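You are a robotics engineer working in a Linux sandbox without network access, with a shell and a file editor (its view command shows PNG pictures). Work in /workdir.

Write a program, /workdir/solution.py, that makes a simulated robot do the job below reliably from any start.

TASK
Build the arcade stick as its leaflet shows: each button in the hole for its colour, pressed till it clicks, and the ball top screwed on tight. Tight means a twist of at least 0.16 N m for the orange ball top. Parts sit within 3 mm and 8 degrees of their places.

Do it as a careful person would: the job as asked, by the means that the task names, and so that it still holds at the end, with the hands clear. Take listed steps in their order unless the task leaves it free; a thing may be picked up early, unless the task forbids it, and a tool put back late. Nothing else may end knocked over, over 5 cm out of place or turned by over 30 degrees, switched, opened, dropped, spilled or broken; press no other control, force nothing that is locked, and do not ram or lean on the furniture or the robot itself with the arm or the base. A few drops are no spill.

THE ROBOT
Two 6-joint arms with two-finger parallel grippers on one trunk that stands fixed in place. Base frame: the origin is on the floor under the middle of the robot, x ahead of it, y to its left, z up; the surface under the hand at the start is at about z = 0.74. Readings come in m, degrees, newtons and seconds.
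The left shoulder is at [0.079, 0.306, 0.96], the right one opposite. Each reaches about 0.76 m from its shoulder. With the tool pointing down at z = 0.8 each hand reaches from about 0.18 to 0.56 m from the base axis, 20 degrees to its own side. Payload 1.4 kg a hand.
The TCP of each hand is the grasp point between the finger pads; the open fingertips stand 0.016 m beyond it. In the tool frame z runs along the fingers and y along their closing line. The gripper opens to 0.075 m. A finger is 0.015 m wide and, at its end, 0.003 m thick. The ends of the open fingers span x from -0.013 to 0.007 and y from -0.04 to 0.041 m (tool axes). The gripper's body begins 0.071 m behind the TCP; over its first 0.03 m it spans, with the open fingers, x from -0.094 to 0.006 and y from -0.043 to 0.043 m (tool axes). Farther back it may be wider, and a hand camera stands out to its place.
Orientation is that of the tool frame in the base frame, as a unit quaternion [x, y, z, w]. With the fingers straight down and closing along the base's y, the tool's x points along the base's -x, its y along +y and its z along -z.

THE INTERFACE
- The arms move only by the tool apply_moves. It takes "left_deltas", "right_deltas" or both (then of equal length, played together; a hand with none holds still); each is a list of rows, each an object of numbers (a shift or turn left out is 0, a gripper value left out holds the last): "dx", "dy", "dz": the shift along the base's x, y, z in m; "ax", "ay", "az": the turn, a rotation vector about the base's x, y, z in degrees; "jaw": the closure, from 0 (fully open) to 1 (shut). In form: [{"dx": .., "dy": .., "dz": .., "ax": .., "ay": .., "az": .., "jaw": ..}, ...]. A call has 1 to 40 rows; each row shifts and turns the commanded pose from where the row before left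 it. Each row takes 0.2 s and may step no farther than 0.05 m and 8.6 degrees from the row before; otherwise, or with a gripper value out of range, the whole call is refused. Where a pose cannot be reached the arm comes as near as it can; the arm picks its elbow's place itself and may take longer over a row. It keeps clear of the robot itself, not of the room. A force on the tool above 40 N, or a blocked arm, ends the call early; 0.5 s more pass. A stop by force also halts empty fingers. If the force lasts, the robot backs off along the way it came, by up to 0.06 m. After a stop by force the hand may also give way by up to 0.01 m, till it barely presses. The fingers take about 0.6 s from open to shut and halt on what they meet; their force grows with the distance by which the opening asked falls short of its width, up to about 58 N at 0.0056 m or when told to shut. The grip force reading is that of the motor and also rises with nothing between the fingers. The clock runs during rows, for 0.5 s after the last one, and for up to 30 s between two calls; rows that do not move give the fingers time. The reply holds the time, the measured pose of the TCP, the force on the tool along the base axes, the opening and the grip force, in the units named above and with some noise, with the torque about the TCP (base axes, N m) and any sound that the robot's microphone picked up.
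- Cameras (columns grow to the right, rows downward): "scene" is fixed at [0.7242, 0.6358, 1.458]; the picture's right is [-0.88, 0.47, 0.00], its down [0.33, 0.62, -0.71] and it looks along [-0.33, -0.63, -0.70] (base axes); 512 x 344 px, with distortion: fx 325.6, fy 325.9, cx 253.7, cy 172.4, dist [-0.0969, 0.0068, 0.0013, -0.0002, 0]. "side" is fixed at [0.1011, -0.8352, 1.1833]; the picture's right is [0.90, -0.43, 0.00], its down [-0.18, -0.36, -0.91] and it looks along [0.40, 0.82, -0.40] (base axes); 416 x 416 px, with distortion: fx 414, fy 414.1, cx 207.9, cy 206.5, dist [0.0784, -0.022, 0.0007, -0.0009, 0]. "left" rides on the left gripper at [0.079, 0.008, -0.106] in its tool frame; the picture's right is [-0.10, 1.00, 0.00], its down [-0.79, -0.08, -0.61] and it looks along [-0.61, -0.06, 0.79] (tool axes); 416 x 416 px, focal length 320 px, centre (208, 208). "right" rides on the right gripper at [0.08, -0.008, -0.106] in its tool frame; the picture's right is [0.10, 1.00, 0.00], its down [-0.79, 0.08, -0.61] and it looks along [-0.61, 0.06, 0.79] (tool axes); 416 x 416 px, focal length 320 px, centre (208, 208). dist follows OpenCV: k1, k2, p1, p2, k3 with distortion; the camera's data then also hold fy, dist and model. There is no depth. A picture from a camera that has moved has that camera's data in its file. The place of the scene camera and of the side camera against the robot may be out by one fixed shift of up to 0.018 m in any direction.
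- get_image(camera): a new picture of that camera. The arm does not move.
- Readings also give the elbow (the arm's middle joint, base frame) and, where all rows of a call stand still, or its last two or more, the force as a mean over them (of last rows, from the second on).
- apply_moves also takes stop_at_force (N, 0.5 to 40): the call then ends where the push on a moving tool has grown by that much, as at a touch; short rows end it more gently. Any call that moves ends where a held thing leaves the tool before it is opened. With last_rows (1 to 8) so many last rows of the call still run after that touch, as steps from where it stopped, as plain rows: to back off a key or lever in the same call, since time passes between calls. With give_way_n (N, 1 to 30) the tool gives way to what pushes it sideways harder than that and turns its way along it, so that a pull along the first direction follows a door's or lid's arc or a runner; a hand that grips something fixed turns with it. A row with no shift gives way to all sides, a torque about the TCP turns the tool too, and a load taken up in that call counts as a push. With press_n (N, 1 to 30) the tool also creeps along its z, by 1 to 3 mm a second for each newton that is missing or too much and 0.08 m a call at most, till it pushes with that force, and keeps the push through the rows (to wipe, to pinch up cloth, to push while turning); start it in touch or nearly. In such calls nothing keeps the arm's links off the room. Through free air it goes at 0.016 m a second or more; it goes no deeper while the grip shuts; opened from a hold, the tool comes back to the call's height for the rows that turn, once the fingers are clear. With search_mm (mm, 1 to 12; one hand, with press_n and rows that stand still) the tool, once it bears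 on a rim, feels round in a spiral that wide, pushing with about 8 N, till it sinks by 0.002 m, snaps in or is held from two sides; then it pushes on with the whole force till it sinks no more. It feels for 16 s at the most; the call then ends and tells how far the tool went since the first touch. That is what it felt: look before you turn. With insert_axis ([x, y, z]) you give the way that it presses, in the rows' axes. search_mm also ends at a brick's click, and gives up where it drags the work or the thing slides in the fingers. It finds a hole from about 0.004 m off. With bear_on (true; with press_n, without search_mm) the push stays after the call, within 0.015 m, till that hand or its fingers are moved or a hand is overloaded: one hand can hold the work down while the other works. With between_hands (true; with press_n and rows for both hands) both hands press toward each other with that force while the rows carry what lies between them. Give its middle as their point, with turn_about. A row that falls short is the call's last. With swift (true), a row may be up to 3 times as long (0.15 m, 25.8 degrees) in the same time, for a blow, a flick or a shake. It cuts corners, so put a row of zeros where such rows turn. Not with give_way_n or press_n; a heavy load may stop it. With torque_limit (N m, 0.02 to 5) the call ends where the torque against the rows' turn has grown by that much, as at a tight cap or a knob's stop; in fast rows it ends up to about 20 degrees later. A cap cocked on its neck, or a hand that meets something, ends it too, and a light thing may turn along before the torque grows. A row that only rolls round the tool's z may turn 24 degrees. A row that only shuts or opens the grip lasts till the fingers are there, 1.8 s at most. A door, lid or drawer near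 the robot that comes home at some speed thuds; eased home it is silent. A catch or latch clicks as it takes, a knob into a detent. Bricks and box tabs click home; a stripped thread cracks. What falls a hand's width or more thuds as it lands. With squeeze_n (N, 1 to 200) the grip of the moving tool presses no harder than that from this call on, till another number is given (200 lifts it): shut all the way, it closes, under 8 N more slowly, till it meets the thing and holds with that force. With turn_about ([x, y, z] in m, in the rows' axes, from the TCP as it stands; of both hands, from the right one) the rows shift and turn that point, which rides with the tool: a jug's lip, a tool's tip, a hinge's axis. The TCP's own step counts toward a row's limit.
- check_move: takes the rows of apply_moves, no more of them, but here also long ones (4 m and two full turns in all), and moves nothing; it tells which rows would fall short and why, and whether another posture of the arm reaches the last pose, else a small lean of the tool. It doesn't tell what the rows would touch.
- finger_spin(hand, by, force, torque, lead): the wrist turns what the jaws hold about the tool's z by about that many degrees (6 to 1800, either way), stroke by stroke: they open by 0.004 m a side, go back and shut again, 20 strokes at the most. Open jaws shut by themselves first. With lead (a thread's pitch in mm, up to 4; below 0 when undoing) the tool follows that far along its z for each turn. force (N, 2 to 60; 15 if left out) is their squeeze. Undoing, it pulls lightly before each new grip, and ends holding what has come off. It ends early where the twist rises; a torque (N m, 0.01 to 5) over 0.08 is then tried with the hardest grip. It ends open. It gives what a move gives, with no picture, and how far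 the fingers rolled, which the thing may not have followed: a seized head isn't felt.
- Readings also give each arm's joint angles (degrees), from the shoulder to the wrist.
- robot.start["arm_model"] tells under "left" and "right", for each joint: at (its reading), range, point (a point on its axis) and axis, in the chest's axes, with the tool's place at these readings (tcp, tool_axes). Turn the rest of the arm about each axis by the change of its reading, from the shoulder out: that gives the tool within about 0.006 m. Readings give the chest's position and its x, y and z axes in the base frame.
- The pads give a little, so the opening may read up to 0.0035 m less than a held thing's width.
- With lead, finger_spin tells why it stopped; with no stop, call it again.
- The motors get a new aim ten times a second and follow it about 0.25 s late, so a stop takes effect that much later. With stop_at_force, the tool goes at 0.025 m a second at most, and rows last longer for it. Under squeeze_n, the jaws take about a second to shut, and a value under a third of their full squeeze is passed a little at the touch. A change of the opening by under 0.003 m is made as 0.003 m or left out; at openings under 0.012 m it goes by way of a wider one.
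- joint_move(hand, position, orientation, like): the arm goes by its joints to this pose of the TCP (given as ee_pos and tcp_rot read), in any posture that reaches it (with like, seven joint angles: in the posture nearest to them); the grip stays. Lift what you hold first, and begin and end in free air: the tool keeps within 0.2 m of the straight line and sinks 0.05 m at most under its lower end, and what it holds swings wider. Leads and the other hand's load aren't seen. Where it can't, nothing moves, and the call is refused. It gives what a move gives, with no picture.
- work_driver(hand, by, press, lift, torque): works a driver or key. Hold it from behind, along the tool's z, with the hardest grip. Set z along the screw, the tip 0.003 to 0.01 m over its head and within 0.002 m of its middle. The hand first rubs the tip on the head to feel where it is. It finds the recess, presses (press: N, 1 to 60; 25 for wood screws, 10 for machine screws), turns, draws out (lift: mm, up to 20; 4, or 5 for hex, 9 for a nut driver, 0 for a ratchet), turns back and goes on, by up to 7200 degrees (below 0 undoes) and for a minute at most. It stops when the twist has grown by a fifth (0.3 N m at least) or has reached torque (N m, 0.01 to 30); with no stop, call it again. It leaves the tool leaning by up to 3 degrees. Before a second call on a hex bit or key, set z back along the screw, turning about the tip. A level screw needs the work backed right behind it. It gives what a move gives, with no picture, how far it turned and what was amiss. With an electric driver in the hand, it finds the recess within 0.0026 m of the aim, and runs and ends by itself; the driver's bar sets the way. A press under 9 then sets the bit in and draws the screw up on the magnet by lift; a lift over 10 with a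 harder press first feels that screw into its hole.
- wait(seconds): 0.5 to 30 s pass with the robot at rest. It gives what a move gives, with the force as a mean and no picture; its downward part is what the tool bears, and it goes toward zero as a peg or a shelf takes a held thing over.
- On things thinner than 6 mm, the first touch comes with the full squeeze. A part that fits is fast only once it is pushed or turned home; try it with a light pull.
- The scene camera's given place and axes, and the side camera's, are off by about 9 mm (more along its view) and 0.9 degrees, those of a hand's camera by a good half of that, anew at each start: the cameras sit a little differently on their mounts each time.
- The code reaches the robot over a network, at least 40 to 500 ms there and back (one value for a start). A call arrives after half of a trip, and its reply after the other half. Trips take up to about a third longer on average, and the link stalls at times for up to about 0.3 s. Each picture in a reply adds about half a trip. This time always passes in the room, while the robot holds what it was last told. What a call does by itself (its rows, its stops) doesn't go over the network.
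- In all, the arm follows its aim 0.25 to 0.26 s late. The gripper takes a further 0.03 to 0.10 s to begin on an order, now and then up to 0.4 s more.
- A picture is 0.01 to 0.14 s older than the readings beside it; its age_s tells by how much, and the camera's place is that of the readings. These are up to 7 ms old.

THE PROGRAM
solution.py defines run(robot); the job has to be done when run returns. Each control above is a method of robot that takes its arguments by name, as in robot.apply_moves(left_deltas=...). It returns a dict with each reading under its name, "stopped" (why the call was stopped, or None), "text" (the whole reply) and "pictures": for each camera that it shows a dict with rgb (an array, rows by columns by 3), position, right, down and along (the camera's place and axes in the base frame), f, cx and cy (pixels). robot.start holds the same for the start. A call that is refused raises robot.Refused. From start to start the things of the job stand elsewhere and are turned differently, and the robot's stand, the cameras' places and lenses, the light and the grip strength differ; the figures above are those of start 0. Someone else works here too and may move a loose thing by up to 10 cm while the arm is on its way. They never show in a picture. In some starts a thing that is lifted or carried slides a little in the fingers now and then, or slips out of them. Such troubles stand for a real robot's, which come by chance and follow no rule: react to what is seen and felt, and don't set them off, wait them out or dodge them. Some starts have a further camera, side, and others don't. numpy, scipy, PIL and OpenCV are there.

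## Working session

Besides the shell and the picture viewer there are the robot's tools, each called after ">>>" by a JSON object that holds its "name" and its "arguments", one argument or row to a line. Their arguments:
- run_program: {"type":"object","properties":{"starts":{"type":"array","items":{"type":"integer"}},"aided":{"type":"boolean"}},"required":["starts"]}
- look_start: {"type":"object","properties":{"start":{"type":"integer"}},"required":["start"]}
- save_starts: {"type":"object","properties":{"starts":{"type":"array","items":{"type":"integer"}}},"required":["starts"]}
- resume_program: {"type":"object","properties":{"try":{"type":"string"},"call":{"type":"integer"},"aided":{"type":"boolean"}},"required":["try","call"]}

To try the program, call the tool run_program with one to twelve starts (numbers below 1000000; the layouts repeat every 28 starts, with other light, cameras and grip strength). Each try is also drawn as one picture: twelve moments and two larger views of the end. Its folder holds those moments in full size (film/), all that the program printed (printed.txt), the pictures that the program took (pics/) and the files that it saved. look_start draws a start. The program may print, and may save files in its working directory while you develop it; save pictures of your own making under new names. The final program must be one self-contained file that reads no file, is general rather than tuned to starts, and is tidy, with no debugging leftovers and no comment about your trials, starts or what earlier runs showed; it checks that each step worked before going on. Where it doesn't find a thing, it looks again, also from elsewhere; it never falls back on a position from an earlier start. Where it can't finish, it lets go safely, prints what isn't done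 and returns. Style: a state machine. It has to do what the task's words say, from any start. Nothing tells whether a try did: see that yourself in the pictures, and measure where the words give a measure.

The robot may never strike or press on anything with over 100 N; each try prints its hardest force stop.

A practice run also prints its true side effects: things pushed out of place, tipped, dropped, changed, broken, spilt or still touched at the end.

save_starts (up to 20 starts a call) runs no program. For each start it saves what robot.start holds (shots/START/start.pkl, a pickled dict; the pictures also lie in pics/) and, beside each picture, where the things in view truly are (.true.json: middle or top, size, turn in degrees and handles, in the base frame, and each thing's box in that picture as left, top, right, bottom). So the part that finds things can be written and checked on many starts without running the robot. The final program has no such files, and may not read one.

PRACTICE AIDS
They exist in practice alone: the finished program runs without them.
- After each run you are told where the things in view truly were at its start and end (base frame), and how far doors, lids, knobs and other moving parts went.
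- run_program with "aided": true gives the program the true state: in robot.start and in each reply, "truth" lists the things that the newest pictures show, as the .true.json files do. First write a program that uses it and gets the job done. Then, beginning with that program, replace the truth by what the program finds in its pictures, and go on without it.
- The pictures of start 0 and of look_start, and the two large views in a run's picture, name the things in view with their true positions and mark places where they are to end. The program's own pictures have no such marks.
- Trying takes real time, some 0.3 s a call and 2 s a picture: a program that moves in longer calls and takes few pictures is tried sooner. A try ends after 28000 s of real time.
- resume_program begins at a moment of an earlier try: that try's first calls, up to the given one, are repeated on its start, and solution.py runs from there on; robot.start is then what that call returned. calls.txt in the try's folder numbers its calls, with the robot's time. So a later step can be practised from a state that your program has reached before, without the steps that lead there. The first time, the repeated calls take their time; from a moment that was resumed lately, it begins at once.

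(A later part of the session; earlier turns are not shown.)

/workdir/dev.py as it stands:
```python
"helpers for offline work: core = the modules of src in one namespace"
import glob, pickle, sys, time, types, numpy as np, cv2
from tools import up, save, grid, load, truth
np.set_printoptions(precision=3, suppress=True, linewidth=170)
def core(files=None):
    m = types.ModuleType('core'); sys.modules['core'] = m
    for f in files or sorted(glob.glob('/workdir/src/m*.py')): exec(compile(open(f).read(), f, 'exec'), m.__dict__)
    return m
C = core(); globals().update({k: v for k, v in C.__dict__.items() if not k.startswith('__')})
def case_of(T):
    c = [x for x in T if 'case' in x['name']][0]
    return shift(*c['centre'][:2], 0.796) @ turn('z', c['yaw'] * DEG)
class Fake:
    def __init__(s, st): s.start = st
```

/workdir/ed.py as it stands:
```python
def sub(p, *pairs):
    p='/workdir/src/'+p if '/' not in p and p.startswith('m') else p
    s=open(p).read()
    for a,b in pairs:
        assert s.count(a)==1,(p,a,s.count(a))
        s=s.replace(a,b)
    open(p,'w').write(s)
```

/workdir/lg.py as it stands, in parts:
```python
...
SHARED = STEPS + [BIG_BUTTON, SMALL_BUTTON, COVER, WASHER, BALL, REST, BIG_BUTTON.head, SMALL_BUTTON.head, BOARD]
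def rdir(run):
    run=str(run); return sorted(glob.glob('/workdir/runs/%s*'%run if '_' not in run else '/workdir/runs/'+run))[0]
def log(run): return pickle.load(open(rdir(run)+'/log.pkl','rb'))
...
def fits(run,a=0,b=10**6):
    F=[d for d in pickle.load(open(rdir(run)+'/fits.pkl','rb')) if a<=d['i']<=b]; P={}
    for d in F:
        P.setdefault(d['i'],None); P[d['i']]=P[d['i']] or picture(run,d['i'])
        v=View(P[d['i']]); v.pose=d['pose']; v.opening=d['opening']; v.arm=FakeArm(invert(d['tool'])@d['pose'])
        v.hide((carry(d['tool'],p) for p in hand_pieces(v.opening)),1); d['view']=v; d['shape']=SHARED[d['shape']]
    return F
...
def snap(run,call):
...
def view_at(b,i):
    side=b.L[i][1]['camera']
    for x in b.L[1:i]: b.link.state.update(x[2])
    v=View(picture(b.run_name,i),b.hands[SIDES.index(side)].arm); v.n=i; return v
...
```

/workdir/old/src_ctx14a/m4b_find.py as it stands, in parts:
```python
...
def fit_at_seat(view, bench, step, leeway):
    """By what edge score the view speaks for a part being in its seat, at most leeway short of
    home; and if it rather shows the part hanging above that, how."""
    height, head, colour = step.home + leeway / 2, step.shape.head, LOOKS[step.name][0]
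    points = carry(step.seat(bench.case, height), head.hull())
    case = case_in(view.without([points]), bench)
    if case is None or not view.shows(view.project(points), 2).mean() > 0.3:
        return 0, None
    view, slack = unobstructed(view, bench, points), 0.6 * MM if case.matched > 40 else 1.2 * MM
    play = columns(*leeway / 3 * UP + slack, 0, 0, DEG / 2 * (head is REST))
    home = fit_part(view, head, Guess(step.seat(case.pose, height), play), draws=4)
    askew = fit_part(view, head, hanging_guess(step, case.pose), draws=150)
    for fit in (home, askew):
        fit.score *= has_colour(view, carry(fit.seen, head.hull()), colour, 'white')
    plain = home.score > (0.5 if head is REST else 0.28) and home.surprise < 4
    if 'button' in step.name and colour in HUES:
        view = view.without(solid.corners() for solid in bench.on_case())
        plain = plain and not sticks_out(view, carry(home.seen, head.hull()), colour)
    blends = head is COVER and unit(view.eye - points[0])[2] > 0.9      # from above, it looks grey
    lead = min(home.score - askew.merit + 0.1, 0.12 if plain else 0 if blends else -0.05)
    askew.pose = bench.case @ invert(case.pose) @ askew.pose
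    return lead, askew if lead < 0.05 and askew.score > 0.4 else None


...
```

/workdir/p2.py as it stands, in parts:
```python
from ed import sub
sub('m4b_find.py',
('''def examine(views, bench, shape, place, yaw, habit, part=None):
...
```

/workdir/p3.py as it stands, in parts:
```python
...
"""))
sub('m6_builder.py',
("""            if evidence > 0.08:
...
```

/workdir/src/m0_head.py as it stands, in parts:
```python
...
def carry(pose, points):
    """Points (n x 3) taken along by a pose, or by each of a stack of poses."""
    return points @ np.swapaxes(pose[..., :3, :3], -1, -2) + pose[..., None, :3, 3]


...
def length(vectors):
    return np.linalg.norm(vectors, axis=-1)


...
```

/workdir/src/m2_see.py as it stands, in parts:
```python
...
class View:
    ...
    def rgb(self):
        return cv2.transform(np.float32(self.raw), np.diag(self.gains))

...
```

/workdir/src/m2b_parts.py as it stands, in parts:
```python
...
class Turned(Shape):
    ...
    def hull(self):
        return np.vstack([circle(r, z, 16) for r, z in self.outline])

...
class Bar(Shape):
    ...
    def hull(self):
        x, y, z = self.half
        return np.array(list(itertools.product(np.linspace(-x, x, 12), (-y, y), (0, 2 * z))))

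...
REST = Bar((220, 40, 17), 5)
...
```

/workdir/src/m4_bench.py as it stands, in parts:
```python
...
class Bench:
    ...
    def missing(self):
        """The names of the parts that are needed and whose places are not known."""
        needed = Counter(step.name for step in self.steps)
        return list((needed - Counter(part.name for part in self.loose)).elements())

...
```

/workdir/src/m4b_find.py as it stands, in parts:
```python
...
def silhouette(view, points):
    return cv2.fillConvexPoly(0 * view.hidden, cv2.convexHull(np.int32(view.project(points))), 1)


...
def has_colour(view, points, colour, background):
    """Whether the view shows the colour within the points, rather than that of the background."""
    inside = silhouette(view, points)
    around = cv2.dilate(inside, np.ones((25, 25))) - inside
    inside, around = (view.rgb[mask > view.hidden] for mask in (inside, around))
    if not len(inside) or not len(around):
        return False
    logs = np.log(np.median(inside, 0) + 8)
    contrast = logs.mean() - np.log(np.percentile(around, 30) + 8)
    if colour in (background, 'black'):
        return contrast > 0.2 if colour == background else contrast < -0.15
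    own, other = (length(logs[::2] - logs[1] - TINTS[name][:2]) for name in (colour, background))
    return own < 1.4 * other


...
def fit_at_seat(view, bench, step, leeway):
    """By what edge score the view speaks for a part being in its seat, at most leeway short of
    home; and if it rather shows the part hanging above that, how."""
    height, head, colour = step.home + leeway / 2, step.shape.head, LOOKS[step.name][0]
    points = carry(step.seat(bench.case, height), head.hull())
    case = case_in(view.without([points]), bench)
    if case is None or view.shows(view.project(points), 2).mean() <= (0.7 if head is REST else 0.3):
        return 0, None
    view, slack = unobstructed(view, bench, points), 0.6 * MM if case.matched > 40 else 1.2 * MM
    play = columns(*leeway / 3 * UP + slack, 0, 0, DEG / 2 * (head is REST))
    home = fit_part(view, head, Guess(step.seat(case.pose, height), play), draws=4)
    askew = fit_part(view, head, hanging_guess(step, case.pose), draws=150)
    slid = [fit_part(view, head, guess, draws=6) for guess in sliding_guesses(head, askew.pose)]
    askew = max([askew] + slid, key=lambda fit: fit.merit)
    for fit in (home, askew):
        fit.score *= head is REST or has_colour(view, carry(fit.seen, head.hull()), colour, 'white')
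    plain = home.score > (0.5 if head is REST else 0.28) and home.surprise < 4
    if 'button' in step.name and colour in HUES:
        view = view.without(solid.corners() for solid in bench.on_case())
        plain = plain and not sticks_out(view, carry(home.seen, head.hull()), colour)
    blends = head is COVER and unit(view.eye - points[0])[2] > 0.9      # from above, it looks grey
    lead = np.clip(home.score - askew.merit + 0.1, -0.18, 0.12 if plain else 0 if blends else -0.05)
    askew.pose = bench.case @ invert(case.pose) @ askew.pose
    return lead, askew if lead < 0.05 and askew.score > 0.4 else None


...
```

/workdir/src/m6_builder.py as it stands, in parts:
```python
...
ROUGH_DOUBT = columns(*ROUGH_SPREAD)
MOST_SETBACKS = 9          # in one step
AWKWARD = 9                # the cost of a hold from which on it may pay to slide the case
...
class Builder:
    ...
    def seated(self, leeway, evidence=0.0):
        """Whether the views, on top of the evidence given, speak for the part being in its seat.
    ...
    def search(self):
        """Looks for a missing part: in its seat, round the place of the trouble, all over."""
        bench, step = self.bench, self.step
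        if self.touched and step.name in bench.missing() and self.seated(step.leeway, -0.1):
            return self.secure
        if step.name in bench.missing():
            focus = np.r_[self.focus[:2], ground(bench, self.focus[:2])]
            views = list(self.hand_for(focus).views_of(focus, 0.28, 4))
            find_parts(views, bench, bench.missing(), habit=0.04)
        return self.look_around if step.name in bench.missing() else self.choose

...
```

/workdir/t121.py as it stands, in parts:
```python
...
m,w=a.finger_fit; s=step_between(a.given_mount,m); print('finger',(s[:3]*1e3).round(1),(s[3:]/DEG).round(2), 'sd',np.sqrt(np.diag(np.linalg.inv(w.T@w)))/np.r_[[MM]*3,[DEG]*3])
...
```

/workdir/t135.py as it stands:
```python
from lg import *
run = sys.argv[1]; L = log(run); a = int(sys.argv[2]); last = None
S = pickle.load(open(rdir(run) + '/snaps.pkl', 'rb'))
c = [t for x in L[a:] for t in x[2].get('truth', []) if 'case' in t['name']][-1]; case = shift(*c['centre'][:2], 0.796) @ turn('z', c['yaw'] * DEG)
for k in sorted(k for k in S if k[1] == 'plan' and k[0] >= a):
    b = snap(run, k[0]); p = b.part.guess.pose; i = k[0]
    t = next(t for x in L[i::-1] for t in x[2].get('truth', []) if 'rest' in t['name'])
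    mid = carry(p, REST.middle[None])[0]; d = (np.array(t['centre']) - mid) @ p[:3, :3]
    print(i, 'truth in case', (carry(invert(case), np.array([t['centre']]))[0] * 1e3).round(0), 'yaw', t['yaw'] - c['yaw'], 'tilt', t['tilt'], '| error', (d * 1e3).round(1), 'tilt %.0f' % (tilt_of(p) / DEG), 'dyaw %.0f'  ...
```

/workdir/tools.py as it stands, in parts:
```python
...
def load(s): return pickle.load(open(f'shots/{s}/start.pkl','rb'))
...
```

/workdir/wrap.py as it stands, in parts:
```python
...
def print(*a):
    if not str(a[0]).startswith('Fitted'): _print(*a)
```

>>> {"name": "run_program", "arguments": {
  "starts": [271,272,273,274,275,276,277,278],
  "aided": true
}}

```text
start 271: the program ran to its end; ended at 1629 s after 684 calls; force stops 0; side effects: none; picture: runs/060_start271/film.png
truly, at the start (base frame, m): grey arcade stick case middle [0.562, -0.046, 0.789], turned -6.0 degrees; black shaft cover middle [0.677, 0.251, 0.755], turned -147.0 degrees; white dust washer middle [0.707, 0.155, 0.755], turned -89.0 degrees; wooden palm rest middle [0.356, 0.271, 0.748], turned 88.0 degrees; red arcade button middle [0.575, -0.356, 0.756], turned 163.0 degrees; yellow arcade button middle [0.369, 0.104, 0.756], turned -173.0 degrees; green arcade button middle [0.354, -0.099, 0.756], turned -152.0 degrees; blue arcade button middle [0.499, -0.353, 0.756], turned 39.0 degrees; green arcade button middle [0.572, 0.241, 0.756], turned -5.0 degrees; blue arcade button middle [0.434, -0.336, 0.756], turned -58.0 degrees; red arcade button middle [0.705, -0.219, 0.756], turned -60.0 degrees; yellow arcade button middle [0.497, 0.213, 0.756], turned -67.0 degrees; small white arcade button middle [0.34, -0.426, 0.756], turned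 -128.0 degrees; small purple arcade button middle [0.575, 0.352, 0.756], turned -110.0 degrees; orange ball top middle [0.568, 0.153, 0.756], turned -133.0 degrees; black pickup middle [0.53, -0.54, 0.757], turned -90.0 degrees
truly, at the end (base frame, m): grey arcade stick case middle [0.562, -0.046, 0.789], turned -6.0 degrees; black shaft cover middle [0.469, -0.021, 0.811], turned 179.0 degrees; white dust washer middle [0.468, -0.021, 0.797], turned -129.0 degrees; wooden palm rest middle [0.555, -0.12, 0.804], turned -6.0 degrees; red arcade button middle [0.638, -0.062, 0.791], turned -169.0 degrees; yellow arcade button middle [0.678, -0.074, 0.791], turned 160.0 degrees; green arcade button middle [0.555, -0.065, 0.791], turned -140.0 degrees; blue arcade button middle [0.682, -0.032, 0.791], turned 69.0 degrees; green arcade button middle [0.642, -0.02, 0.791], turned -29.0 degrees; blue arcade button middle [0.597, -0.058, 0.791], turned -27.0 degrees; red arcade button middle [0.559, -0.024, 0.791], turned -43.0 degrees; yellow arcade button middle [0.601, -0.016, 0.791], turned -85.0 degrees; small white arcade button middle [0.446, 0.044, 0.791], turned 48.0 degrees; small purple arcade button middle [0.51, 0.037, 0.791], turned -135.0 degrees; orange ball top middle [0.469, -0.021, 0.845], turned -141.0 degrees; black pickup middle [0.53, -0.54, 0.757], turned -90.0 degrees
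Setback: the purple button is not where it was seen.
OFFSET 5 546
Setback: the palm rest is not in its seat.
Setback: the palm rest is not in its seat.
Setback: the palm rest is not in its seat.
The arcade stick is built.
calls 682 clock 1629 real 744 MB [188] setbacks {1: 1, 13: 3} off: []; worst of the rest 1.1 [[-142.0], [-142.0], [-141.0]]

start 272: the program ran to its end; ended at 1366 s after 588 calls; force stops 0; side effects: none; picture: runs/060_start272/film.png
truly, at the start (base frame, m): grey arcade stick case middle [0.416, -0.094, 0.789], turned -178.0 degrees; black shaft cover middle [0.384, 0.264, 0.755], turned -179.0 degrees; white dust washer middle [0.583, 0.175, 0.755], turned -90.0 degrees; wooden palm rest middle [0.511, 0.36, 0.748], turned 124.0 degrees; red arcade button middle [0.258, -0.283, 0.756], turned -167.0 degrees; yellow arcade button middle [0.37, 0.198, 0.756], turned -132.0 degrees; green arcade button middle [0.507, -0.298, 0.756], turned -37.0 degrees; blue arcade button middle [0.381, -0.245, 0.756], turned -85.0 degrees; green arcade button middle [0.549, 0.069, 0.756], turned -120.0 degrees; blue arcade button middle [0.625, -0.273, 0.756], turned -131.0 degrees; red arcade button middle [0.381, -0.352, 0.756], turned -7.0 degrees; yellow arcade button middle [0.255, 0.247, 0.756], turned -89.0 degrees; small white arcade button middle [0.497, -0.375, 0.756], turned -89.0 degrees; small purple arcade button middle [0.614, -0.062, 0.756], turned 85.0 degrees; orange ball top middle [0.393, 0.079, 0.756], turned 175.0 degrees; black pickup middle [0.43, -0.54, 0.757], turned -90.0 degrees
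truly, at the end (base frame, m): grey arcade stick case middle [0.416, -0.094, 0.789], turned -178.0 degrees; black shaft cover middle [0.511, -0.106, 0.811], turned 32.0 degrees; white dust washer middle [0.511, -0.106, 0.797], turned -55.0 degrees; wooden palm rest middle [0.414, -0.02, 0.804], turned -178.0 degrees; red arcade button middle [0.422, -0.116, 0.791], turned -180.0 degrees; yellow arcade button middle [0.382, -0.129, 0.791], turned 74.0 degrees; green arcade button middle [0.341, -0.131, 0.791], turned -9.0 degrees; blue arcade button middle [0.299, -0.124, 0.791], turned -32.0 degrees; green arcade button middle [0.421, -0.074, 0.791], turned -140.0 degrees; blue arcade button middle [0.38, -0.087, 0.791], turned -90.0 degrees; red arcade button middle [0.339, -0.089, 0.791], turned 46.0 degrees; yellow arcade button middle [0.298, -0.082, 0.791], turned -96.0 degrees; small white arcade button middle [0.544, -0.167, 0.791], turned -173.0 degrees; small purple arcade button middle [0.479, -0.169, 0.791], turned 95.0 degrees; orange ball top middle [0.512, -0.106, 0.845], turned 151.0 degrees; black pickup middle [0.43, -0.54, 0.757], turned -90.0 degrees
OFFSET 5 531
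Setback: the palm rest is not in its seat.
The arcade stick is built.
calls 586 clock 1366 real 592 MB [194] setbacks {13: 1} off: []; worst of the rest 1.0 [[150.0], [150.0], [151.0]]

start 273: the program ran to its end; ended at 1496 s after 664 calls; force stops 0; side effects: none; picture: runs/060_start273/film.png
truly, at the start (base frame, m): grey arcade stick case middle [0.365, 0.374, 0.789], turned -41.0 degrees; black shaft cover middle [0.314, 0.648, 0.755], turned -115.0 degrees; white dust washer middle [0.213, 0.618, 0.755], turned -21.0 degrees; wooden palm rest middle [0.168, 0.795, 0.748], turned 38.0 degrees; red arcade button middle [0.535, 0.258, 0.756], turned -37.0 degrees; yellow arcade button middle [0.158, 0.465, 0.756], turned -17.0 degrees; green arcade button middle [0.234, 0.234, 0.756], turned -64.0 degrees; blue arcade button middle [0.432, 0.117, 0.756], turned -94.0 degrees; green arcade button middle [-0.02, 0.569, 0.756], turned -46.0 degrees; blue arcade button middle [0.479, 0.474, 0.756], turned -63.0 degrees; red arcade button middle [0.599, 0.296, 0.756], turned -5.0 degrees; yellow arcade button middle [0.181, 0.309, 0.756], turned 46.0 degrees; small white arcade button middle [0.519, 0.077, 0.756], turned -131.0 degrees; small purple arcade button middle [0.419, 0.56, 0.756], turned 179.0 degrees; orange ball top middle [0.292, 0.552, 0.757], turned 124.0 degrees; lever parts board middle [0.203, 0.592, 0.747], turned -21.0 degrees
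truly, at the end (base frame, m): grey arcade stick case middle [0.385, 0.383, 0.789], turned -49.0 degrees; black shaft cover middle [0.333, 0.464, 0.811], turned -145.0 degrees; white dust washer middle [0.333, 0.463, 0.797], turned 19.0 degrees; wooden palm rest middle [0.328, 0.334, 0.804], turned -49.0 degrees; red arcade button middle [0.398, 0.401, 0.791], turned -23.0 degrees; yellow arcade button middle [0.45, 0.284, 0.791], turned 4.0 degrees; green arcade button middle [0.461, 0.348, 0.791], turned -5.0 degrees; blue arcade button middle [0.402, 0.351, 0.791], turned -59.0 degrees; green arcade button middle [0.366, 0.374, 0.791], turned -137.0 degrees; blue arcade button middle [0.482, 0.311, 0.791], turned -115.0 degrees; red arcade button middle [0.429, 0.32, 0.791], turned 0.0 degrees; yellow arcade button middle [0.434, 0.378, 0.791], turned 17.0 degrees; small white arcade button middle [0.36, 0.528, 0.791], turned -176.0 degrees; small purple arcade button middle [0.403, 0.479, 0.791], turned 106.0 degrees; orange ball top middle [0.333, 0.464, 0.845], turned 51.0 degrees; lever parts board middle [0.203, 0.592, 0.747], turned -21.0 degrees
Setback: the red button is not where it was seen.
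OFFSET 4 605
Setback: the palm rest is not in its seat.
The arcade stick is built.
calls 662 clock 1496 real 684 MB [194] setbacks {2: 1, 13: 1} off: []; worst of the rest 1.8 [[51.0], [51.0], [51.0]]

start 274: the program ran to its end; ended at 1841 s after 700 calls; force stops 0; side effects: none; picture: runs/060_start274/film.png
truly, at the start (base frame, m): grey arcade stick case middle [0.431, -0.095, 0.789], turned 168.0 degrees; black shaft cover middle [0.536, 0.124, 0.755], turned 136.0 degrees; white dust washer middle [0.658, 0.168, 0.755], turned -90.0 degrees; wooden palm rest middle [0.54, 0.282, 0.748], turned -5.0 degrees; red arcade button middle [0.599, -0.319, 0.756], turned 115.0 degrees; yellow arcade button middle [0.411, 0.2, 0.756], turned 0.0 degrees; green arcade button middle [0.571, -0.42, 0.756], turned 141.0 degrees; blue arcade button middle [0.471, -0.401, 0.756], turned 105.0 degrees; green arcade button middle [0.401, 0.074, 0.756], turned -11.0 degrees; blue arcade button middle [0.44, -0.332, 0.756], turned -156.0 degrees; red arcade button middle [0.664, -0.153, 0.756], turned -119.0 degrees; yellow arcade button middle [0.562, 0.37, 0.756], turned -74.0 degrees; small white arcade button middle [0.53, -0.29, 0.756], turned 110.0 degrees; small purple arcade button middle [0.383, 0.274, 0.756], turned 46.0 degrees; orange ball top middle [0.669, -0.018, 0.756], turned -2.0 degrees; black pickup middle [0.48, -0.54, 0.757], turned -90.0 degrees
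truly, at the end (base frame, m): grey arcade stick case middle [0.421, -0.082, 0.789], turned 171.0 degrees; black shaft cover middle [0.512, -0.112, 0.811], turned 94.0 degrees; white dust washer middle [0.511, -0.112, 0.797], turned -129.0 degrees; wooden palm rest middle [0.433, -0.009, 0.804], turned -9.0 degrees; red arcade button middle [0.346, -0.062, 0.791], turned 154.0 degrees; yellow arcade button middle [0.38, -0.11, 0.791], turned -30.0 degrees; green arcade button middle [0.429, -0.063, 0.791], turned 88.0 degrees; blue arcade button middle [0.387, -0.069, 0.791], turned 165.0 degrees; green arcade button middle [0.339, -0.104, 0.791], turned -119.0 degrees; blue arcade button middle [0.3, -0.089, 0.791], turned -126.0 degrees; red arcade button middle [0.422, -0.105, 0.791], turned -120.0 degrees; yellow arcade button middle [0.307, -0.048, 0.791], turned 123.0 degrees; small white arcade button middle [0.532, -0.178, 0.791], turned 52.0 degrees; small purple arcade button middle [0.468, -0.168, 0.791], turned -68.0 degrees; orange ball top middle [0.512, -0.112, 0.845], turned 60.0 degrees; black pickup middle [0.48, -0.54, 0.757], turned -90.0 degrees
Setback: the blue button is not where it was seen.
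OFFSET 4 642
Setback: the palm rest is not in its seat.
The arcade stick is built.
calls 698 clock 1840 real 753 MB [194] setbacks {7: 1, 13: 1} off: []; worst of the rest 1.5 [[59.0], [59.0], [60.0]]

start 275: the program ran to its end; ended at 1549 s after 644 calls; force stops 0; side effects: none; picture: runs/060_start275/film.png
truly, at the start (base frame, m): grey arcade stick case middle [0.437, -0.033, 0.789], turned -4.0 degrees; black shaft cover middle [0.659, -0.061, 0.755], turned 84.0 degrees; white dust washer middle [0.621, 0.175, 0.755], turned -88.0 degrees; wooden palm rest middle [0.402, 0.367, 0.748], turned 67.0 degrees; red arcade button middle [0.234, -0.259, 0.756], turned -32.0 degrees; yellow arcade button middle [0.223, 0.044, 0.756], turned -123.0 degrees; green arcade button middle [0.436, -0.268, 0.756], turned 103.0 degrees; blue arcade button middle [0.679, -0.293, 0.756], turned -145.0 degrees; green arcade button middle [0.474, 0.182, 0.756], turned -81.0 degrees; blue arcade button middle [0.491, -0.184, 0.756], turned -64.0 degrees; red arcade button middle [0.561, -0.355, 0.756], turned -63.0 degrees; yellow arcade button middle [0.344, 0.15, 0.756], turned 93.0 degrees; small white arcade button middle [0.638, -0.108, 0.756], turned 127.0 degrees; small purple arcade button middle [0.436, 0.12, 0.756], turned -12.0 degrees; orange ball top middle [0.61, 0.315, 0.756], turned -29.0 degrees; black pickup middle [0.48, -0.54, 0.757], turned -90.0 degrees
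truly, at the end (base frame, m): grey arcade stick case middle [0.437, -0.033, 0.789], turned -4.0 degrees; black shaft cover middle [0.342, -0.012, 0.811], turned 85.0 degrees; white dust washer middle [0.342, -0.013, 0.797], turned 150.0 degrees; wooden palm rest middle [0.432, -0.107, 0.804], turned -4.0 degrees; red arcade button middle [0.433, -0.011, 0.791], turned 12.0 degrees; yellow arcade button middle [0.553, -0.057, 0.791], turned -41.0 degrees; green arcade button middle [0.43, -0.053, 0.791], turned 142.0 degrees; blue arcade button middle [0.472, -0.044, 0.791], turned -116.0 degrees; green arcade button middle [0.516, -0.005, 0.791], turned -100.0 degrees; blue arcade button middle [0.556, -0.015, 0.791], turned -49.0 degrees; red arcade button middle [0.513, -0.046, 0.791], turned -24.0 degrees; yellow arcade button middle [0.475, -0.002, 0.791], turned -19.0 degrees; small white arcade button middle [0.317, 0.052, 0.791], turned -169.0 degrees; small purple arcade button middle [0.382, 0.048, 0.791], turned -41.0 degrees; orange ball top middle [0.343, -0.012, 0.845], turned -177.0 degrees; black pickup middle [0.48, -0.54, 0.757], turned -90.0 degrees
Setback: the blue button is not where it was seen.
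OFFSET 5 548
Setback: the palm rest is not in its seat.
Setback: the palm rest is not in its seat.
The arcade stick is built.
calls 642 clock 1549 real 676 MB [194] setbacks {7: 1, 13: 2} off: []; worst of the rest 2.1 [[-177.0], [-176.0], [-177.0]]

start 276: the program ran to its end; ended at 1655 s after 694 calls; force stops 0; side effects: none; picture: runs/060_start276/film.png
truly, at the start (base frame, m): grey arcade stick case middle [0.512, -0.124, 0.789], turned -93.0 degrees; black shaft cover middle [0.518, 0.265, 0.755], turned -85.0 degrees; white dust washer middle [0.633, 0.125, 0.755], turned -90.0 degrees; wooden palm rest middle [0.308, 0.196, 0.748], turned 142.0 degrees; red arcade button middle [0.674, -0.174, 0.756], turned -40.0 degrees; yellow arcade button middle [0.363, 0.004, 0.756], turned -47.0 degrees; green arcade button middle [0.25, -0.28, 0.756], turned -135.0 degrees; blue arcade button middle [0.562, -0.388, 0.756], turned -127.0 degrees; green arcade button middle [0.664, 0.234, 0.756], turned -90.0 degrees; blue arcade button middle [0.423, -0.442, 0.756], turned 173.0 degrees; red arcade button middle [0.359, -0.329, 0.756], turned 17.0 degrees; yellow arcade button middle [0.713, 0.095, 0.756], turned -149.0 degrees; small white arcade button middle [0.427, -0.371, 0.756], turned -147.0 degrees; small purple arcade button middle [0.662, -0.02, 0.756], turned 99.0 degrees; orange ball top middle [0.485, 0.146, 0.756], turned -37.0 degrees; black pickup middle [0.48, -0.59, 0.757], turned -90.0 degrees
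truly, at the end (base frame, m): grey arcade stick case middle [0.491, -0.147, 0.789], turned -85.0 degrees; black shaft cover middle [0.497, -0.051, 0.811], turned -118.0 degrees; white dust washer middle [0.496, -0.051, 0.797], turned -127.0 degrees; wooden palm rest middle [0.417, -0.153, 0.804], turned 95.0 degrees; red arcade button middle [0.512, -0.14, 0.791], turned -31.0 degrees; yellow arcade button middle [0.528, -0.18, 0.791], turned 125.0 degrees; green arcade button middle [0.531, -0.221, 0.791], turned 110.0 degrees; blue arcade button middle [0.527, -0.262, 0.791], turned -68.0 degrees; green arcade button middle [0.47, -0.144, 0.791], turned -128.0 degrees; blue arcade button middle [0.486, -0.184, 0.791], turned 176.0 degrees; red arcade button middle [0.489, -0.225, 0.791], turned 29.0 degrees; yellow arcade button middle [0.485, -0.266, 0.791], turned 141.0 degrees; small white arcade button middle [0.556, -0.016, 0.791], turned -95.0 degrees; small purple arcade button middle [0.562, -0.081, 0.791], turned 86.0 degrees; orange ball top middle [0.497, -0.051, 0.845], turned -53.0 degrees; black pickup middle [0.48, -0.59, 0.757], turned -90.0 degrees
Setback: the purple button does not go in.
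Setback: the purple button does not go in.
OFFSET 2 638
Setback: the palm rest is not in its seat.
The arcade stick is built.
calls 692 clock 1655 real 710 MB [194] setbacks {1: 2, 13: 1} off: []; worst of the rest 1.7 [[-50.0], [-54.0], [-53.0]]

start 277: the program ran to its end; ended at 1832 s after 762 calls; force stops 0; side effects: none; picture: runs/060_start277/film.png
truly, at the start (base frame, m): grey arcade stick case middle [0.501, -0.023, 0.789], turned -92.0 degrees; black shaft cover middle [0.56, 0.188, 0.755], turned -111.0 degrees; white dust washer middle [0.677, 0.224, 0.755], turned -98.0 degrees; wooden palm rest middle [0.39, 0.383, 0.748], turned 95.0 degrees; red arcade button middle [0.681, -0.218, 0.756], turned 4.0 degrees; yellow arcade button middle [0.464, 0.365, 0.756], turned -42.0 degrees; green arcade button middle [0.541, -0.256, 0.756], turned -46.0 degrees; blue arcade button middle [0.687, -0.123, 0.756], turned 12.0 degrees; green arcade button middle [0.324, -0.05, 0.756], turned -84.0 degrees; blue arcade button middle [0.318, -0.18, 0.756], turned 173.0 degrees; red arcade button middle [0.414, -0.269, 0.756], turned 4.0 degrees; yellow arcade button middle [0.351, 0.17, 0.756], turned 47.0 degrees; small white arcade button middle [0.532, -0.373, 0.756], turned 164.0 degrees; small purple arcade button middle [0.55, 0.273, 0.756], turned -124.0 degrees; orange ball top middle [0.666, -0.015, 0.756], turned 51.0 degrees
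truly, at the end (base frame, m): grey arcade stick case middle [0.476, -0.037, 0.789], turned -82.0 degrees; black shaft cover middle [0.478, 0.059, 0.811], turned -128.0 degrees; white dust washer middle [0.477, 0.06, 0.797], turned -121.0 degrees; wooden palm rest middle [0.387, 0.381, 0.748], turned 95.0 degrees; red arcade button middle [0.497, -0.029, 0.791], turned 34.0 degrees; yellow arcade button middle [0.475, -0.156, 0.791], turned -87.0 degrees; green arcade button middle [0.52, -0.109, 0.791], turned -75.0 degrees; blue arcade button middle [0.517, -0.15, 0.791], turned 21.0 degrees; green arcade button middle [0.455, -0.034, 0.791], turned 5.0 degrees; blue arcade button middle [0.473, -0.074, 0.791], turned 110.0 degrees; red arcade button middle [0.478, -0.114, 0.791], turned -34.0 degrees; yellow arcade button middle [0.514, -0.068, 0.791], turned 63.0 degrees; small white arcade button middle [0.536, 0.097, 0.791], turned -145.0 degrees; small purple arcade button middle [0.544, 0.033, 0.791], turned -137.0 degrees; orange ball top middle [0.478, 0.059, 0.845], turned 179.0 degrees; black pickup middle [0.48, -0.49, 0.757], turned -90.0 degrees
Setback: the left arm stopped in row 3 (left hand): the held thing left the tool; the commanded pose is now the measured one.
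Setback: the palm rest is not where it was seen.
Setback: the palm rest is not where it was seen.
Setback: the palm rest is not where it was seen.
Setback: the palm rest is not where it was seen.
Setback: the palm rest is not where it was seen.
Setback: the palm rest is not where it was seen.
Setback: the fingers have missed the palm rest.
Setback: the fingers have missed the palm rest.
Setback: the palm rest is not where it was seen.
Not done: palm rest.
calls 760 clock 1832 real 813 MB [194] setbacks {13: 10} off: ['palm rest 432/0']; worst of the rest 1.7 [[179.0], [179.0], [179.0]]

start 278: the program ran to its end; ended at 1610 s after 670 calls; force stops 0; side effects: none; picture: runs/060_start278/film.png
truly, at the start (base frame, m): grey arcade stick case middle [0.465, -0.13, 0.789], turned -90.0 degrees; black shaft cover middle [0.321, -0.03, 0.755], turned 96.0 degrees; white dust washer middle [0.545, 0.15, 0.755], turned -92.0 degrees; wooden palm rest middle [0.526, 0.337, 0.748], turned -148.0 degrees; red arcade button middle [0.273, -0.182, 0.756], turned -26.0 degrees; yellow arcade button middle [0.678, 0.154, 0.756], turned -58.0 degrees; green arcade button middle [0.496, -0.341, 0.756], turned 151.0 degrees; blue arcade button middle [0.207, -0.208, 0.756], turned 172.0 degrees; green arcade button middle [0.269, 0.15, 0.756], turned 151.0 degrees; blue arcade button middle [0.635, -0.257, 0.756], turned -101.0 degrees; red arcade button middle [0.576, -0.478, 0.756], turned 97.0 degrees; yellow arcade button middle [0.423, 0.194, 0.756], turned 13.0 degrees; small white arcade button middle [0.437, -0.39, 0.756], turned -99.0 degrees; small purple arcade button middle [0.4, 0.076, 0.756], turned -172.0 degrees; orange ball top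 middle [0.602, 0.017, 0.756], turned 174.0 degrees; lever parts board middle [0.517, 0.151, 0.747], turned -92.0 degrees
truly, at the end (base frame, m): grey arcade stick case middle [0.465, -0.13, 0.789], turned -90.0 degrees; black shaft cover middle [0.48, -0.035, 0.811], turned 67.0 degrees; white dust washer middle [0.48, -0.035, 0.797], turned -144.0 degrees; wooden palm rest middle [0.391, -0.13, 0.804], turned 91.0 degrees; red arcade button middle [0.487, -0.125, 0.791], turned 23.0 degrees; yellow arcade button middle [0.449, -0.248, 0.791], turned -136.0 degrees; green arcade button middle [0.499, -0.207, 0.791], turned -139.0 degrees; blue arcade button middle [0.457, -0.166, 0.791], turned 96.0 degrees; green arcade button middle [0.445, -0.125, 0.791], turned -142.0 degrees; blue arcade button middle [0.491, -0.248, 0.791], turned -73.0 degrees; red arcade button middle [0.457, -0.207, 0.791], turned 163.0 degrees; yellow arcade button middle [0.499, -0.166, 0.791], turned -57.0 degrees; small white arcade button middle [0.542, -0.005, 0.791], turned -55.0 degrees; small purple arcade button middle [0.542, -0.07, 0.791], turned 153.0 degrees; orange ball top middle [0.48, -0.035, 0.845], turned 136.0 degrees; black pickup middle [0.43, -0.59, 0.757], turned -90.0 degrees
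Setback: the red button is not where it was seen.
OFFSET 3 535
Setback: the palm rest is not in its seat.
Setback: the palm rest does not go in.
Setback: the palm rest does not go in.
The arcade stick is built.
calls 668 clock 1610 real 720 MB [194] setbacks {2: 1, 13: 3} off: []; worst of the rest 0.6 [[134.0], [136.0], [136.0]]
```

```bash
cd /workdir && grep -v colour runs/060_start277/trace.txt | awk '/=== palm rest/{p=1} p' | grep -v "choose\|recover\|reassess" | cut -c1-170; python3 t135.py 060_start277 500
```

```text
548-553 study 4s 0.42/0.9 0.68/1.0 0.38/2.0 0.67/1.1 0.32/1.2 0.63/0.7 
553-553 plan 0s  left cost 8.5 lean 5 direct
553-562 pick 7s 0.68/0.7 0.68/1.4 0.67/2.1 
562-563 bring 1s  SETBACK the left arm stopped in row 3 (left hand): the held thing left the tool; the commanded pose is now the measured one
569-580 search 13s 0.29/1.2 0.48/2.2 0.48/0.8 0.39/0.8 0.40/0.3 0.38/0.4 
580-584 study 5s 0.42/3.4 0.27/2.0 0.41/1.6 0.22/0.1 0.41/1.4 0.24/0.2 SETBACK the palm rest is not where it was seen
589-599 search 9s 0.41/0.7 0.42/2.9 0.26/12.1 0.25/12.3 0.37/11.4 0.52/10.7 
599-603 study 5s 0.36/1.2 0.25/1.4 0.38/2.5 0.24/0.1 0.37/0.4 0.25/0.8 SETBACK the palm rest is not where it was seen
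608-618 search 10s 0.39/7.3 0.40/7.1 0.28/7.4 0.28/7.7 0.30/8.4 0.37/8.7 
618-622 study 4s 0.41/3.7 0.38/1.1 0.38/0.7 0.33/0.6 0.40/1.4 0.33/0.7 SETBACK the palm rest is not where it was seen
627-637 search 9s 0.51/0.8 0.43/0.6 0.36/1.2 0.38/0.6 0.34/2.1 0.31/0.7 
637-641 study 5s 0.43/2.8 0.21/0.5 0.43/1.6 0.24/1.3 0.42/1.7 0.18/0.2 SETBACK the palm rest is not where it was seen
646-657 search 10s 0.32/0.4 0.42/1.9 0.42/1.2 0.33/1.3 0.37/0.6 0.36/0.5 
657-661 study 4s 0.62/3.0 0.28/0.2 0.56/1.1 0.28/1.9 0.54/1.3 0.22/0.3 SETBACK the palm rest is not where it was seen
666-677 search 9s 0.40/0.8 0.38/0.4 0.42/1.0 0.37/0.5 0.37/0.6 0.36/1.2 
677-681 study 5s 0.39/1.1 0.32/0.4 0.39/3.5 0.32/0.6 0.29/0.9 0.29/0.9 SETBACK the palm rest is not where it was seen
686-696 search 9s 0.47/0.7 0.48/2.1 0.47/1.0 0.46/1.3 0.44/0.7 0.42/3.3 
696-700 study 4s 0.34/0.5 0.51/0.9 0.33/0.6 0.48/1.3 0.28/0.5 0.54/1.4 
700-700 plan 10s  right cost 28.4 lean 30 spot
700-709 pick 6s 0.49/2.9 0.40/2.4 0.37/1.4 SETBACK the fingers have missed the palm rest
714-724 search 9s 0.49/5.0 0.33/2.3 0.45/4.6 0.41/4.0 0.45/3.8 0.48/2.7 
724-728 study 5s 0.43/2.3 0.27/0.3 0.44/1.4 0.28/0.9 0.42/3.1 0.25/0.4 
728-728 plan 10s  right cost 29.3 lean 30 spot
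728-736 pick 6s 0.41/0.8 0.40/1.0 0.44/1.7 SETBACK the fingers have missed the palm rest
741-751 search 8s 0.51/1.2 0.53/1.4 0.47/1.1 0.50/1.5 0.53/1.3 0.47/1.2 
751-755 study 5s 0.27/0.1 0.31/0.9 0.29/0.9 0.29/2.1 0.29/0.5 0.37/3.1 SETBACK the palm rest is not where it was seen
755-760 finish 3s  
553 truth in case [-428.  -27.  -48.] yaw 177.0 tilt 0 | error [-0.6  6.9 -0.3] tilt 0 dyaw 0
700 truth in case [-426.  -30.  -48.] yaw 177.0 tilt 0 | error [-463.5  -42.5   56.5] tilt 180 dyaw 2
728 truth in case [-426.  -30.  -48.] yaw 177.0 tilt 0 | error [-467.2  -39.3   56.5] tilt 180 dyaw 2
```

```bash
cd /workdir && python3 lg.py fits 060_start277 549 604
```

```text
(no output)
```

View /workdir/v/a.png

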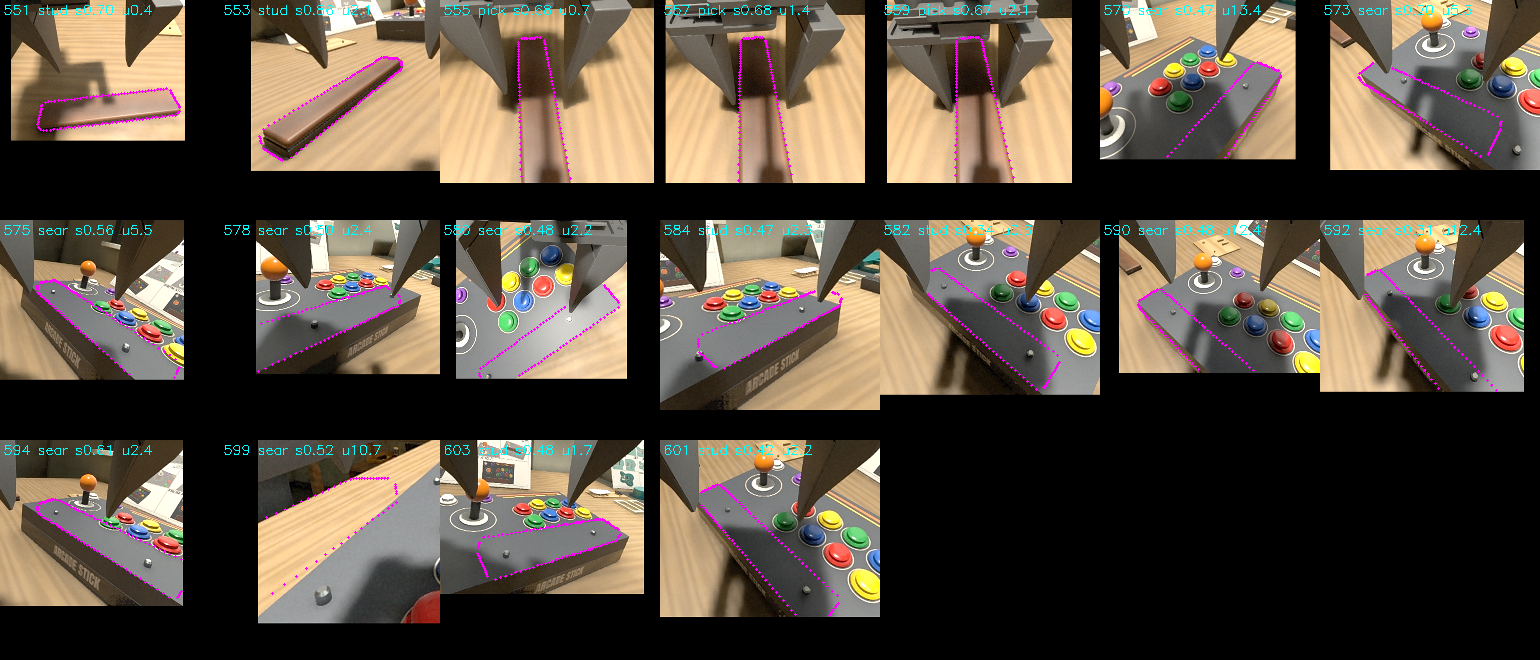

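```bash
cd /workdir && cat > t137.py <<'E'
from lg import *
import re, multiprocessing as mp
def one(run):
    L = log(run); out = []
    D = [d for d in pickle.load(open(rdir(run) + '/fits.pkl', 'rb')) if SHARED[d['shape']] is REST and d['state'] in ('inspect', 'search', 'study')]
    if not D: return []
    b = snap(run, min(d['i'] for d in D if d['i']))
    best = {}
    for d in D:
        if d['i'] and (d['i'] not in best or d['score'] > best[d['i']]['score']): best[d['i']] = d
    for i, d in best.items():
        if d['score'] < 0.38: continue
        v = view_at(b, i); t = next(t for x in L[i::-1] for t in x[2].get('truth', []) if 'rest' in t['name'])
        mid = carry(d['seen'], REST.middle[None])[0]; err = length(mid - t['centre']); on = mid[2] > 0.78
        ins = v.rgb[silhouette(v, carry(d['seen'], REST.hull())) > v.hidden]
        if not len(ins): continue
        l = np.log(ins + 8); m = np.log(np.median(ins, 0) + 8)
        out.append((run, i, 'true' if err < 0.015 else 'false' if err > 0.15 else 'part', on, d['score'], m[0] - m[1], m[2] - m[1], np.percentile(l @ [1, -1, 0], 35)))
    return out
if __name__ == '__main__':
    runs = sorted(os.path.basename(r) for a in ('04[68]_*', '05[0129]_*', '060_*') for r in glob.glob('runs/' + a) if os.path.exists(r + '/snaps.pkl'))
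    R = sum(mp.Pool(2).map(one, runs, 1), [])
    for k in ('true', 'part', 'false'):
        for on in (True, False):
            A = np.array([r[4:] for r in R if r[2] == k and r[3] == on])
            if len(A): print(k, 'case' if on else 'table', len(A), '\n', np.percentile(A, [0, 2, 10, 50, 90, 98, 100], axis=0).T.round(2))
E
OMP_NUM_THREADS=1 python3 t137.py
```

```text
true case 182 
 [[ 0.47  0.48  0.56  0.72  0.84  0.9   0.92]
 [ 0.12  0.13  0.18  0.25  0.37  0.44  0.48]
 [-0.47 -0.38 -0.32 -0.2  -0.13 -0.11 -0.09]
 [ 0.07  0.11  0.16  0.21  0.31  0.38  0.41]]
true table 171 
 [[ 0.46  0.51  0.66  0.81  0.91  0.93  0.93]
 [ 0.12  0.2   0.23  0.3   0.37  0.4   0.45]
 [-0.43 -0.37 -0.34 -0.24 -0.18 -0.15 -0.1 ]
 [ 0.17  0.18  0.2   0.26  0.31  0.34  0.36]]
part case 80 
 [[ 0.38  0.39  0.42  0.57  0.75  0.83  0.9 ]
 [-0.08 -0.    0.06  0.23  0.35  0.42  0.56]
 [-0.38 -0.32 -0.29 -0.18 -0.07 -0.03  0.  ]
 [-0.03 -0.01  0.01  0.2   0.28  0.33  0.35]]
part table 1 
 [[ 0.62  0.62  0.62  0.62  0.62  0.62  0.62]
 [ 0.25  0.25  0.25  0.25  0.25  0.25  0.25]
 [-0.17 -0.17 -0.17 -0.17 -0.17 -0.17 -0.17]
 [ 0.24  0.24  0.24  0.24  0.24  0.24  0.24]]
false case 51 
 [[ 0.38  0.39  0.41  0.47  0.59  0.62  0.64]
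 [-0.02 -0.02 -0.01  0.01  0.1   0.26  0.32]
 [-0.38 -0.34 -0.05  0.    0.01  0.03  0.03]
 [-0.02 -0.02 -0.02 -0.01  0.01  0.22  0.25]]
false table 9 
 [[ 0.6   0.6   0.61  0.68  0.71  0.73  0.73]
 [ 0.21  0.21  0.21  0.22  0.23  0.24  0.24]
 [-0.4  -0.4  -0.4  -0.39 -0.38 -0.37 -0.37]
 [ 0.05  0.05  0.07  0.13  0.21  0.21  0.21]]
```

```bash
cd /workdir && cat > p4.py <<'E'
from ed import sub
sub('m4b_find.py',
("""    if colour in (background, 'black'):
""", """    if colour == 'brown':      # under a sheen, a trace of red is all that is left of it
        return logs[0] - logs[1] > 0.08
    if colour in (background, 'black'):
"""),
("""        fit.score *= head is REST or has_colour(""", """        fit.score *= has_colour("""))
sub('m6_builder.py',
('''        """Looks for a missing part: in its seat, round the place of the trouble, all over."""
        bench, step = self.bench, self.step
        if self.touched and step.name in bench.missing() and self.seated(step.leeway, -0.1):
            return self.secure
        if step.name in bench.missing():
''', '''        """Looks for a missing part: in its seat, round the place of the trouble, all over. Every
        third time it looks all over in any case, lest it keep taking something else for it."""
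        bench, step = self.bench, self.step
        if step.name not in bench.missing():
            return self.choose
        if self.touched and self.seated(step.leeway, -0.1):
            return self.secure
        if self.setbacks[self.progress] % 3 == 0:
            return self.look_around
        if step.name in bench.missing():
'''),
("MOST_SETBACKS = 9 ", "MOST_SETBACKS = 12"))
E
python3 p4.py && python3 lint.py; grep -n "MOST_SETBACKS =" src/m6_builder.py; grep -v colour runs/060_start276/trace.txt | awk '/=== purple/{p=1} /=== red/{if(p)exit} p' | cut -c1-170;  for s in 271 275 278; do echo "== $s"; grep -v colour runs/060_start$s/trace.txt | awk '/=== palm rest/{p=1} p' | grep -v "choose\|recover\|reassess" | cut -c1-170; python3 t135.py 060_start$s 500; done
```

```text
unused globals {'button_step', 'run', '_'}
unused attrs set()
unused methods set()
long [] trailing [] lines 2827 blank3 0
8:MOST_SETBACKS = 12         # in one step
121-121 choose 0s  === purple button 
121-121 plan 0s  right cost 8.3 lean 40 direct
121-149 make_room 33s  
149-149 plan 0s  left cost 12.2 lean 50 direct
149-161 pick 8s 0.57/1.0 0.54/0.5 0.38/0.9 
161-186 bring 33s 0.50/0.6 0.50/0.3 0.53/0.5 0.50/0.9 0.50/0.5 0.51/0.4 SETBACK the purple button does not go in
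186-187 recover 1s  
187-212 bring 33s 0.57/0.8 0.58/1.0 0.58/0.7 0.57/0.8 0.58/0.9 0.58/0.5 SETBACK the purple button does not go in
212-213 recover 1s  
213-220 put_aside 8s 0.55/0.6 0.55/0.5 0.54/0.6 
220-223 reassess 3s  
223-223 choose 0s  === purple button 
223-223 plan 1s  right cost 8.3 lean 40 direct
223-232 pick 5s 0.52/1.8 0.58/0.2 0.56/0.6 
232-240 bring 6s 0.53/1.1 0.53/0.4 0.53/0.3 
240-243 inspect 2s 0.51/0.7 0.58/3.5 0.59/1.1 0.60/2.9 
243-247 press 2s  
== 271
525-532 study 7s 0.67/0.7 0.21/2.7 0.61/0.5 0.34/2.7 0.57/0.4 0.38/2.7 
532-532 plan 12s  right cost 17.6 lean 30 direct
532-543 pick 11s 0.79/1.6 0.78/1.0 0.76/0.8 
543-551 bring 7s 0.73/0.7 0.75/2.2 0.73/0.4 
551-561 inspect 12s 0.79/12.8 0.68/13.1 0.51/13.1 0.19/11.5 0.03/10.3 0.07/10.7 SETBACK the palm rest is not in its seat
566-570 study 4s 0.42/1.3 0.48/1.5 0.34/1.3 0.43/1.1 0.30/1.3 0.42/1.9 
570-570 plan 0s  right cost 9.2 lean 10 direct
570-579 pick 6s 0.68/1.8 0.68/2.8 0.62/2.0 
579-588 bring 11s 0.80/2.1 0.80/1.9 0.79/1.6 
588-598 inspect 10s 0.48/1.9 0.48/1.5 0.51/0.5 0.47/1.9 0.38/0.3 0.33/0.4 SETBACK the palm rest is not in its seat
605-609 study 5s 0.40/1.9 0.35/1.6 0.38/1.8 0.27/1.6 0.33/1.7 0.21/1.6 
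609-609 plan 0s  right cost 10.7 lean 20 direct
609-618 pick 5s 0.74/2.4 0.66/1.8 0.68/3.1 
618-634 bring 22s 0.71/2.4 0.71/1.3 0.70/1.2 0.67/2.7 0.68/1.3 0.67/1.2 
634-643 inspect 9s 0.56/0.3 0.54/1.6 0.38/1.6 0.37/1.6 0.34/1.8 0.43/4.8 SETBACK the palm rest is not in its seat
648-652 study 3s 0.49/1.4 0.51/0.5 0.53/2.8 0.48/1.2 0.47/2.4 0.44/1.5 
652-652 plan 0s  right cost 12.4 lean 0 direct
652-663 pick 6s 0.71/3.7 0.62/3.4 0.61/2.6 0.57/1.3 
663-672 bring 9s 0.58/2.5 0.60/2.0 0.60/2.0 
672-677 inspect 4s 0.83/0.4 0.66/1.1 0.56/0.3 0.53/0.8 0.46/0.6 0.43/1.5 
677-682 finish 3s  
532 truth in case [-238.  294.  -48.] yaw 94.0 tilt 0 | error [-1.8  3.6 -0.3] tilt 0 dyaw -1
570 truth in case [ -1. -87.  13.] yaw 0.0 tilt 17 | error [-1.6 -3.2  4. ] tilt 0 dyaw -1
609 truth in case [ -6. -81.  14.] yaw 0.0 tilt 18 | error [-8.9 -3.5  4.6] tilt 0 dyaw -0
652 truth in case [ -9. -81.  14.] yaw 0.0 tilt 18 | error [-2.8 -1.1  5.1] tilt 0 dyaw -0
== 275
530-535 study 5s 0.53/1.2 0.29/1.3 0.46/0.6 0.24/1.0 0.47/0.9 0.21/1.0 
535-535 plan 13s  left cost 12.8 lean 20 direct
535-544 pick 8s 0.78/0.9 0.76/1.1 0.74/0.6 
544-553 bring 8s 0.67/0.8 0.68/0.6 0.68/0.6 
553-565 inspect 13s 0.70/2.2 0.70/1.3 0.63/2.9 0.64/5.7 0.47/1.2 0.49/6.0 SETBACK the palm rest is not in its seat
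570-574 study 4s 0.48/1.5 0.41/2.4 0.44/1.8 0.42/4.6 0.38/2.7 0.43/6.2 
574-574 plan 0s  right cost 6.0 lean 0 direct
574-583 pick 6s 0.64/3.5 0.73/2.4 0.72/1.3 
583-592 bring 10s 0.73/1.6 0.80/3.9 0.80/3.7 
592-602 inspect 11s 0.75/3.0 0.54/1.0 0.61/1.1 0.50/0.2 0.47/0.3 0.44/0.1 SETBACK the palm rest is not in its seat
607-611 study 3s 0.51/2.5 0.58/3.3 0.46/2.3 0.45/1.7 0.40/2.4 0.40/1.9 
611-611 plan 0s  right cost 7.8 lean 5 direct
611-620 pick 6s 0.67/2.2 0.68/2.2 0.64/1.6 
620-629 bring 9s 0.69/3.0 0.68/1.4 0.73/2.7 
629-637 inspect 8s 0.82/0.3 0.76/1.9 0.48/0.7 0.46/2.2 0.36/1.1 0.34/0.4 
637-642 finish 3s  
535 truth in case [-63. 397. -48.] yaw 71.0 tilt 0 | error [ 0.5  2.5 -0.6] tilt 0 dyaw -0
574 truth in case [ -0. -83.  14.] yaw 0.0 tilt 16 | error [-4.7 -5.7  4.9] tilt 0 dyaw 0
611 truth in case [-17. -81.  14.] yaw 0.0 tilt 19 | error [ 1.1 -5.1  4.6] tilt 0 dyaw -0
== 278
516-523 study 6s 0.51/2.6 0.32/1.3 0.48/2.7 0.31/1.1 0.41/1.2 0.36/1.4 
523-523 plan 0s  left cost 11.2 lean 15 direct
523-532 pick 5s 0.71/1.8 0.70/1.0 0.71/0.6 
532-540 bring 7s 0.84/0.5 0.84/0.3 0.84/0.3 
540-551 inspect 12s 0.67/1.5 0.70/2.2 0.61/0.9 0.60/1.3 0.57/0.8 0.52/0.8 SETBACK the palm rest is not in its seat
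556-560 study 4s 0.39/3.3 0.32/4.1 0.36/4.4 0.40/3.8 0.29/3.3 0.39/3.6 
560-560 plan 0s  right cost 6.5 lean 0 direct
560-575 pick 9s 0.50/5.0 0.50/1.6 0.44/1.9 0.44/2.1 0.39/1.5 0.40/1.0 
575-597 bring 48s 0.73/2.0 0.74/1.3 0.74/1.3 0.76/1.6 0.75/1.0 0.75/1.0 SETBACK the palm rest does not go in
598-620 bring 47s 0.70/1.3 0.70/0.7 0.70/0.5 0.71/1.0 0.71/0.4 0.71/0.3 SETBACK the palm rest does not go in
621-627 put_aside 7s 0.72/1.2 0.72/0.5 0.72/0.3 
629-634 study 5s 0.53/1.2 0.40/1.5 0.54/1.4 0.39/1.6 0.60/0.8 0.26/1.6 
634-634 plan 0s  right cost 7.0 lean 0 direct
634-646 pick 9s 0.63/1.0 0.63/1.2 0.58/0.5 
646-655 bring 12s 0.82/2.6 0.79/2.5 0.82/1.8 
655-664 inspect 9s 0.74/0.3 0.74/2.6 0.62/3.4 0.61/0.3 0.59/0.2 0.60/0.9 
664-668 finish 2s  
523 truth in case [-467.   61.  -48.] yaw -58.0 tilt 0 | error [-2.1  0.1 -0.5] tilt 0 dyaw -0
560 truth in case [  0. -71.  13.] yaw 182.0 tilt 2 | error [-0.1 -2.1  3.5] tilt 0 dyaw 3
634 truth in case [-203. -198.  -48.] yaw 152.0 tilt 0 | error [ 1.7  0.4 -0.3] tilt 0 dyaw -0
```

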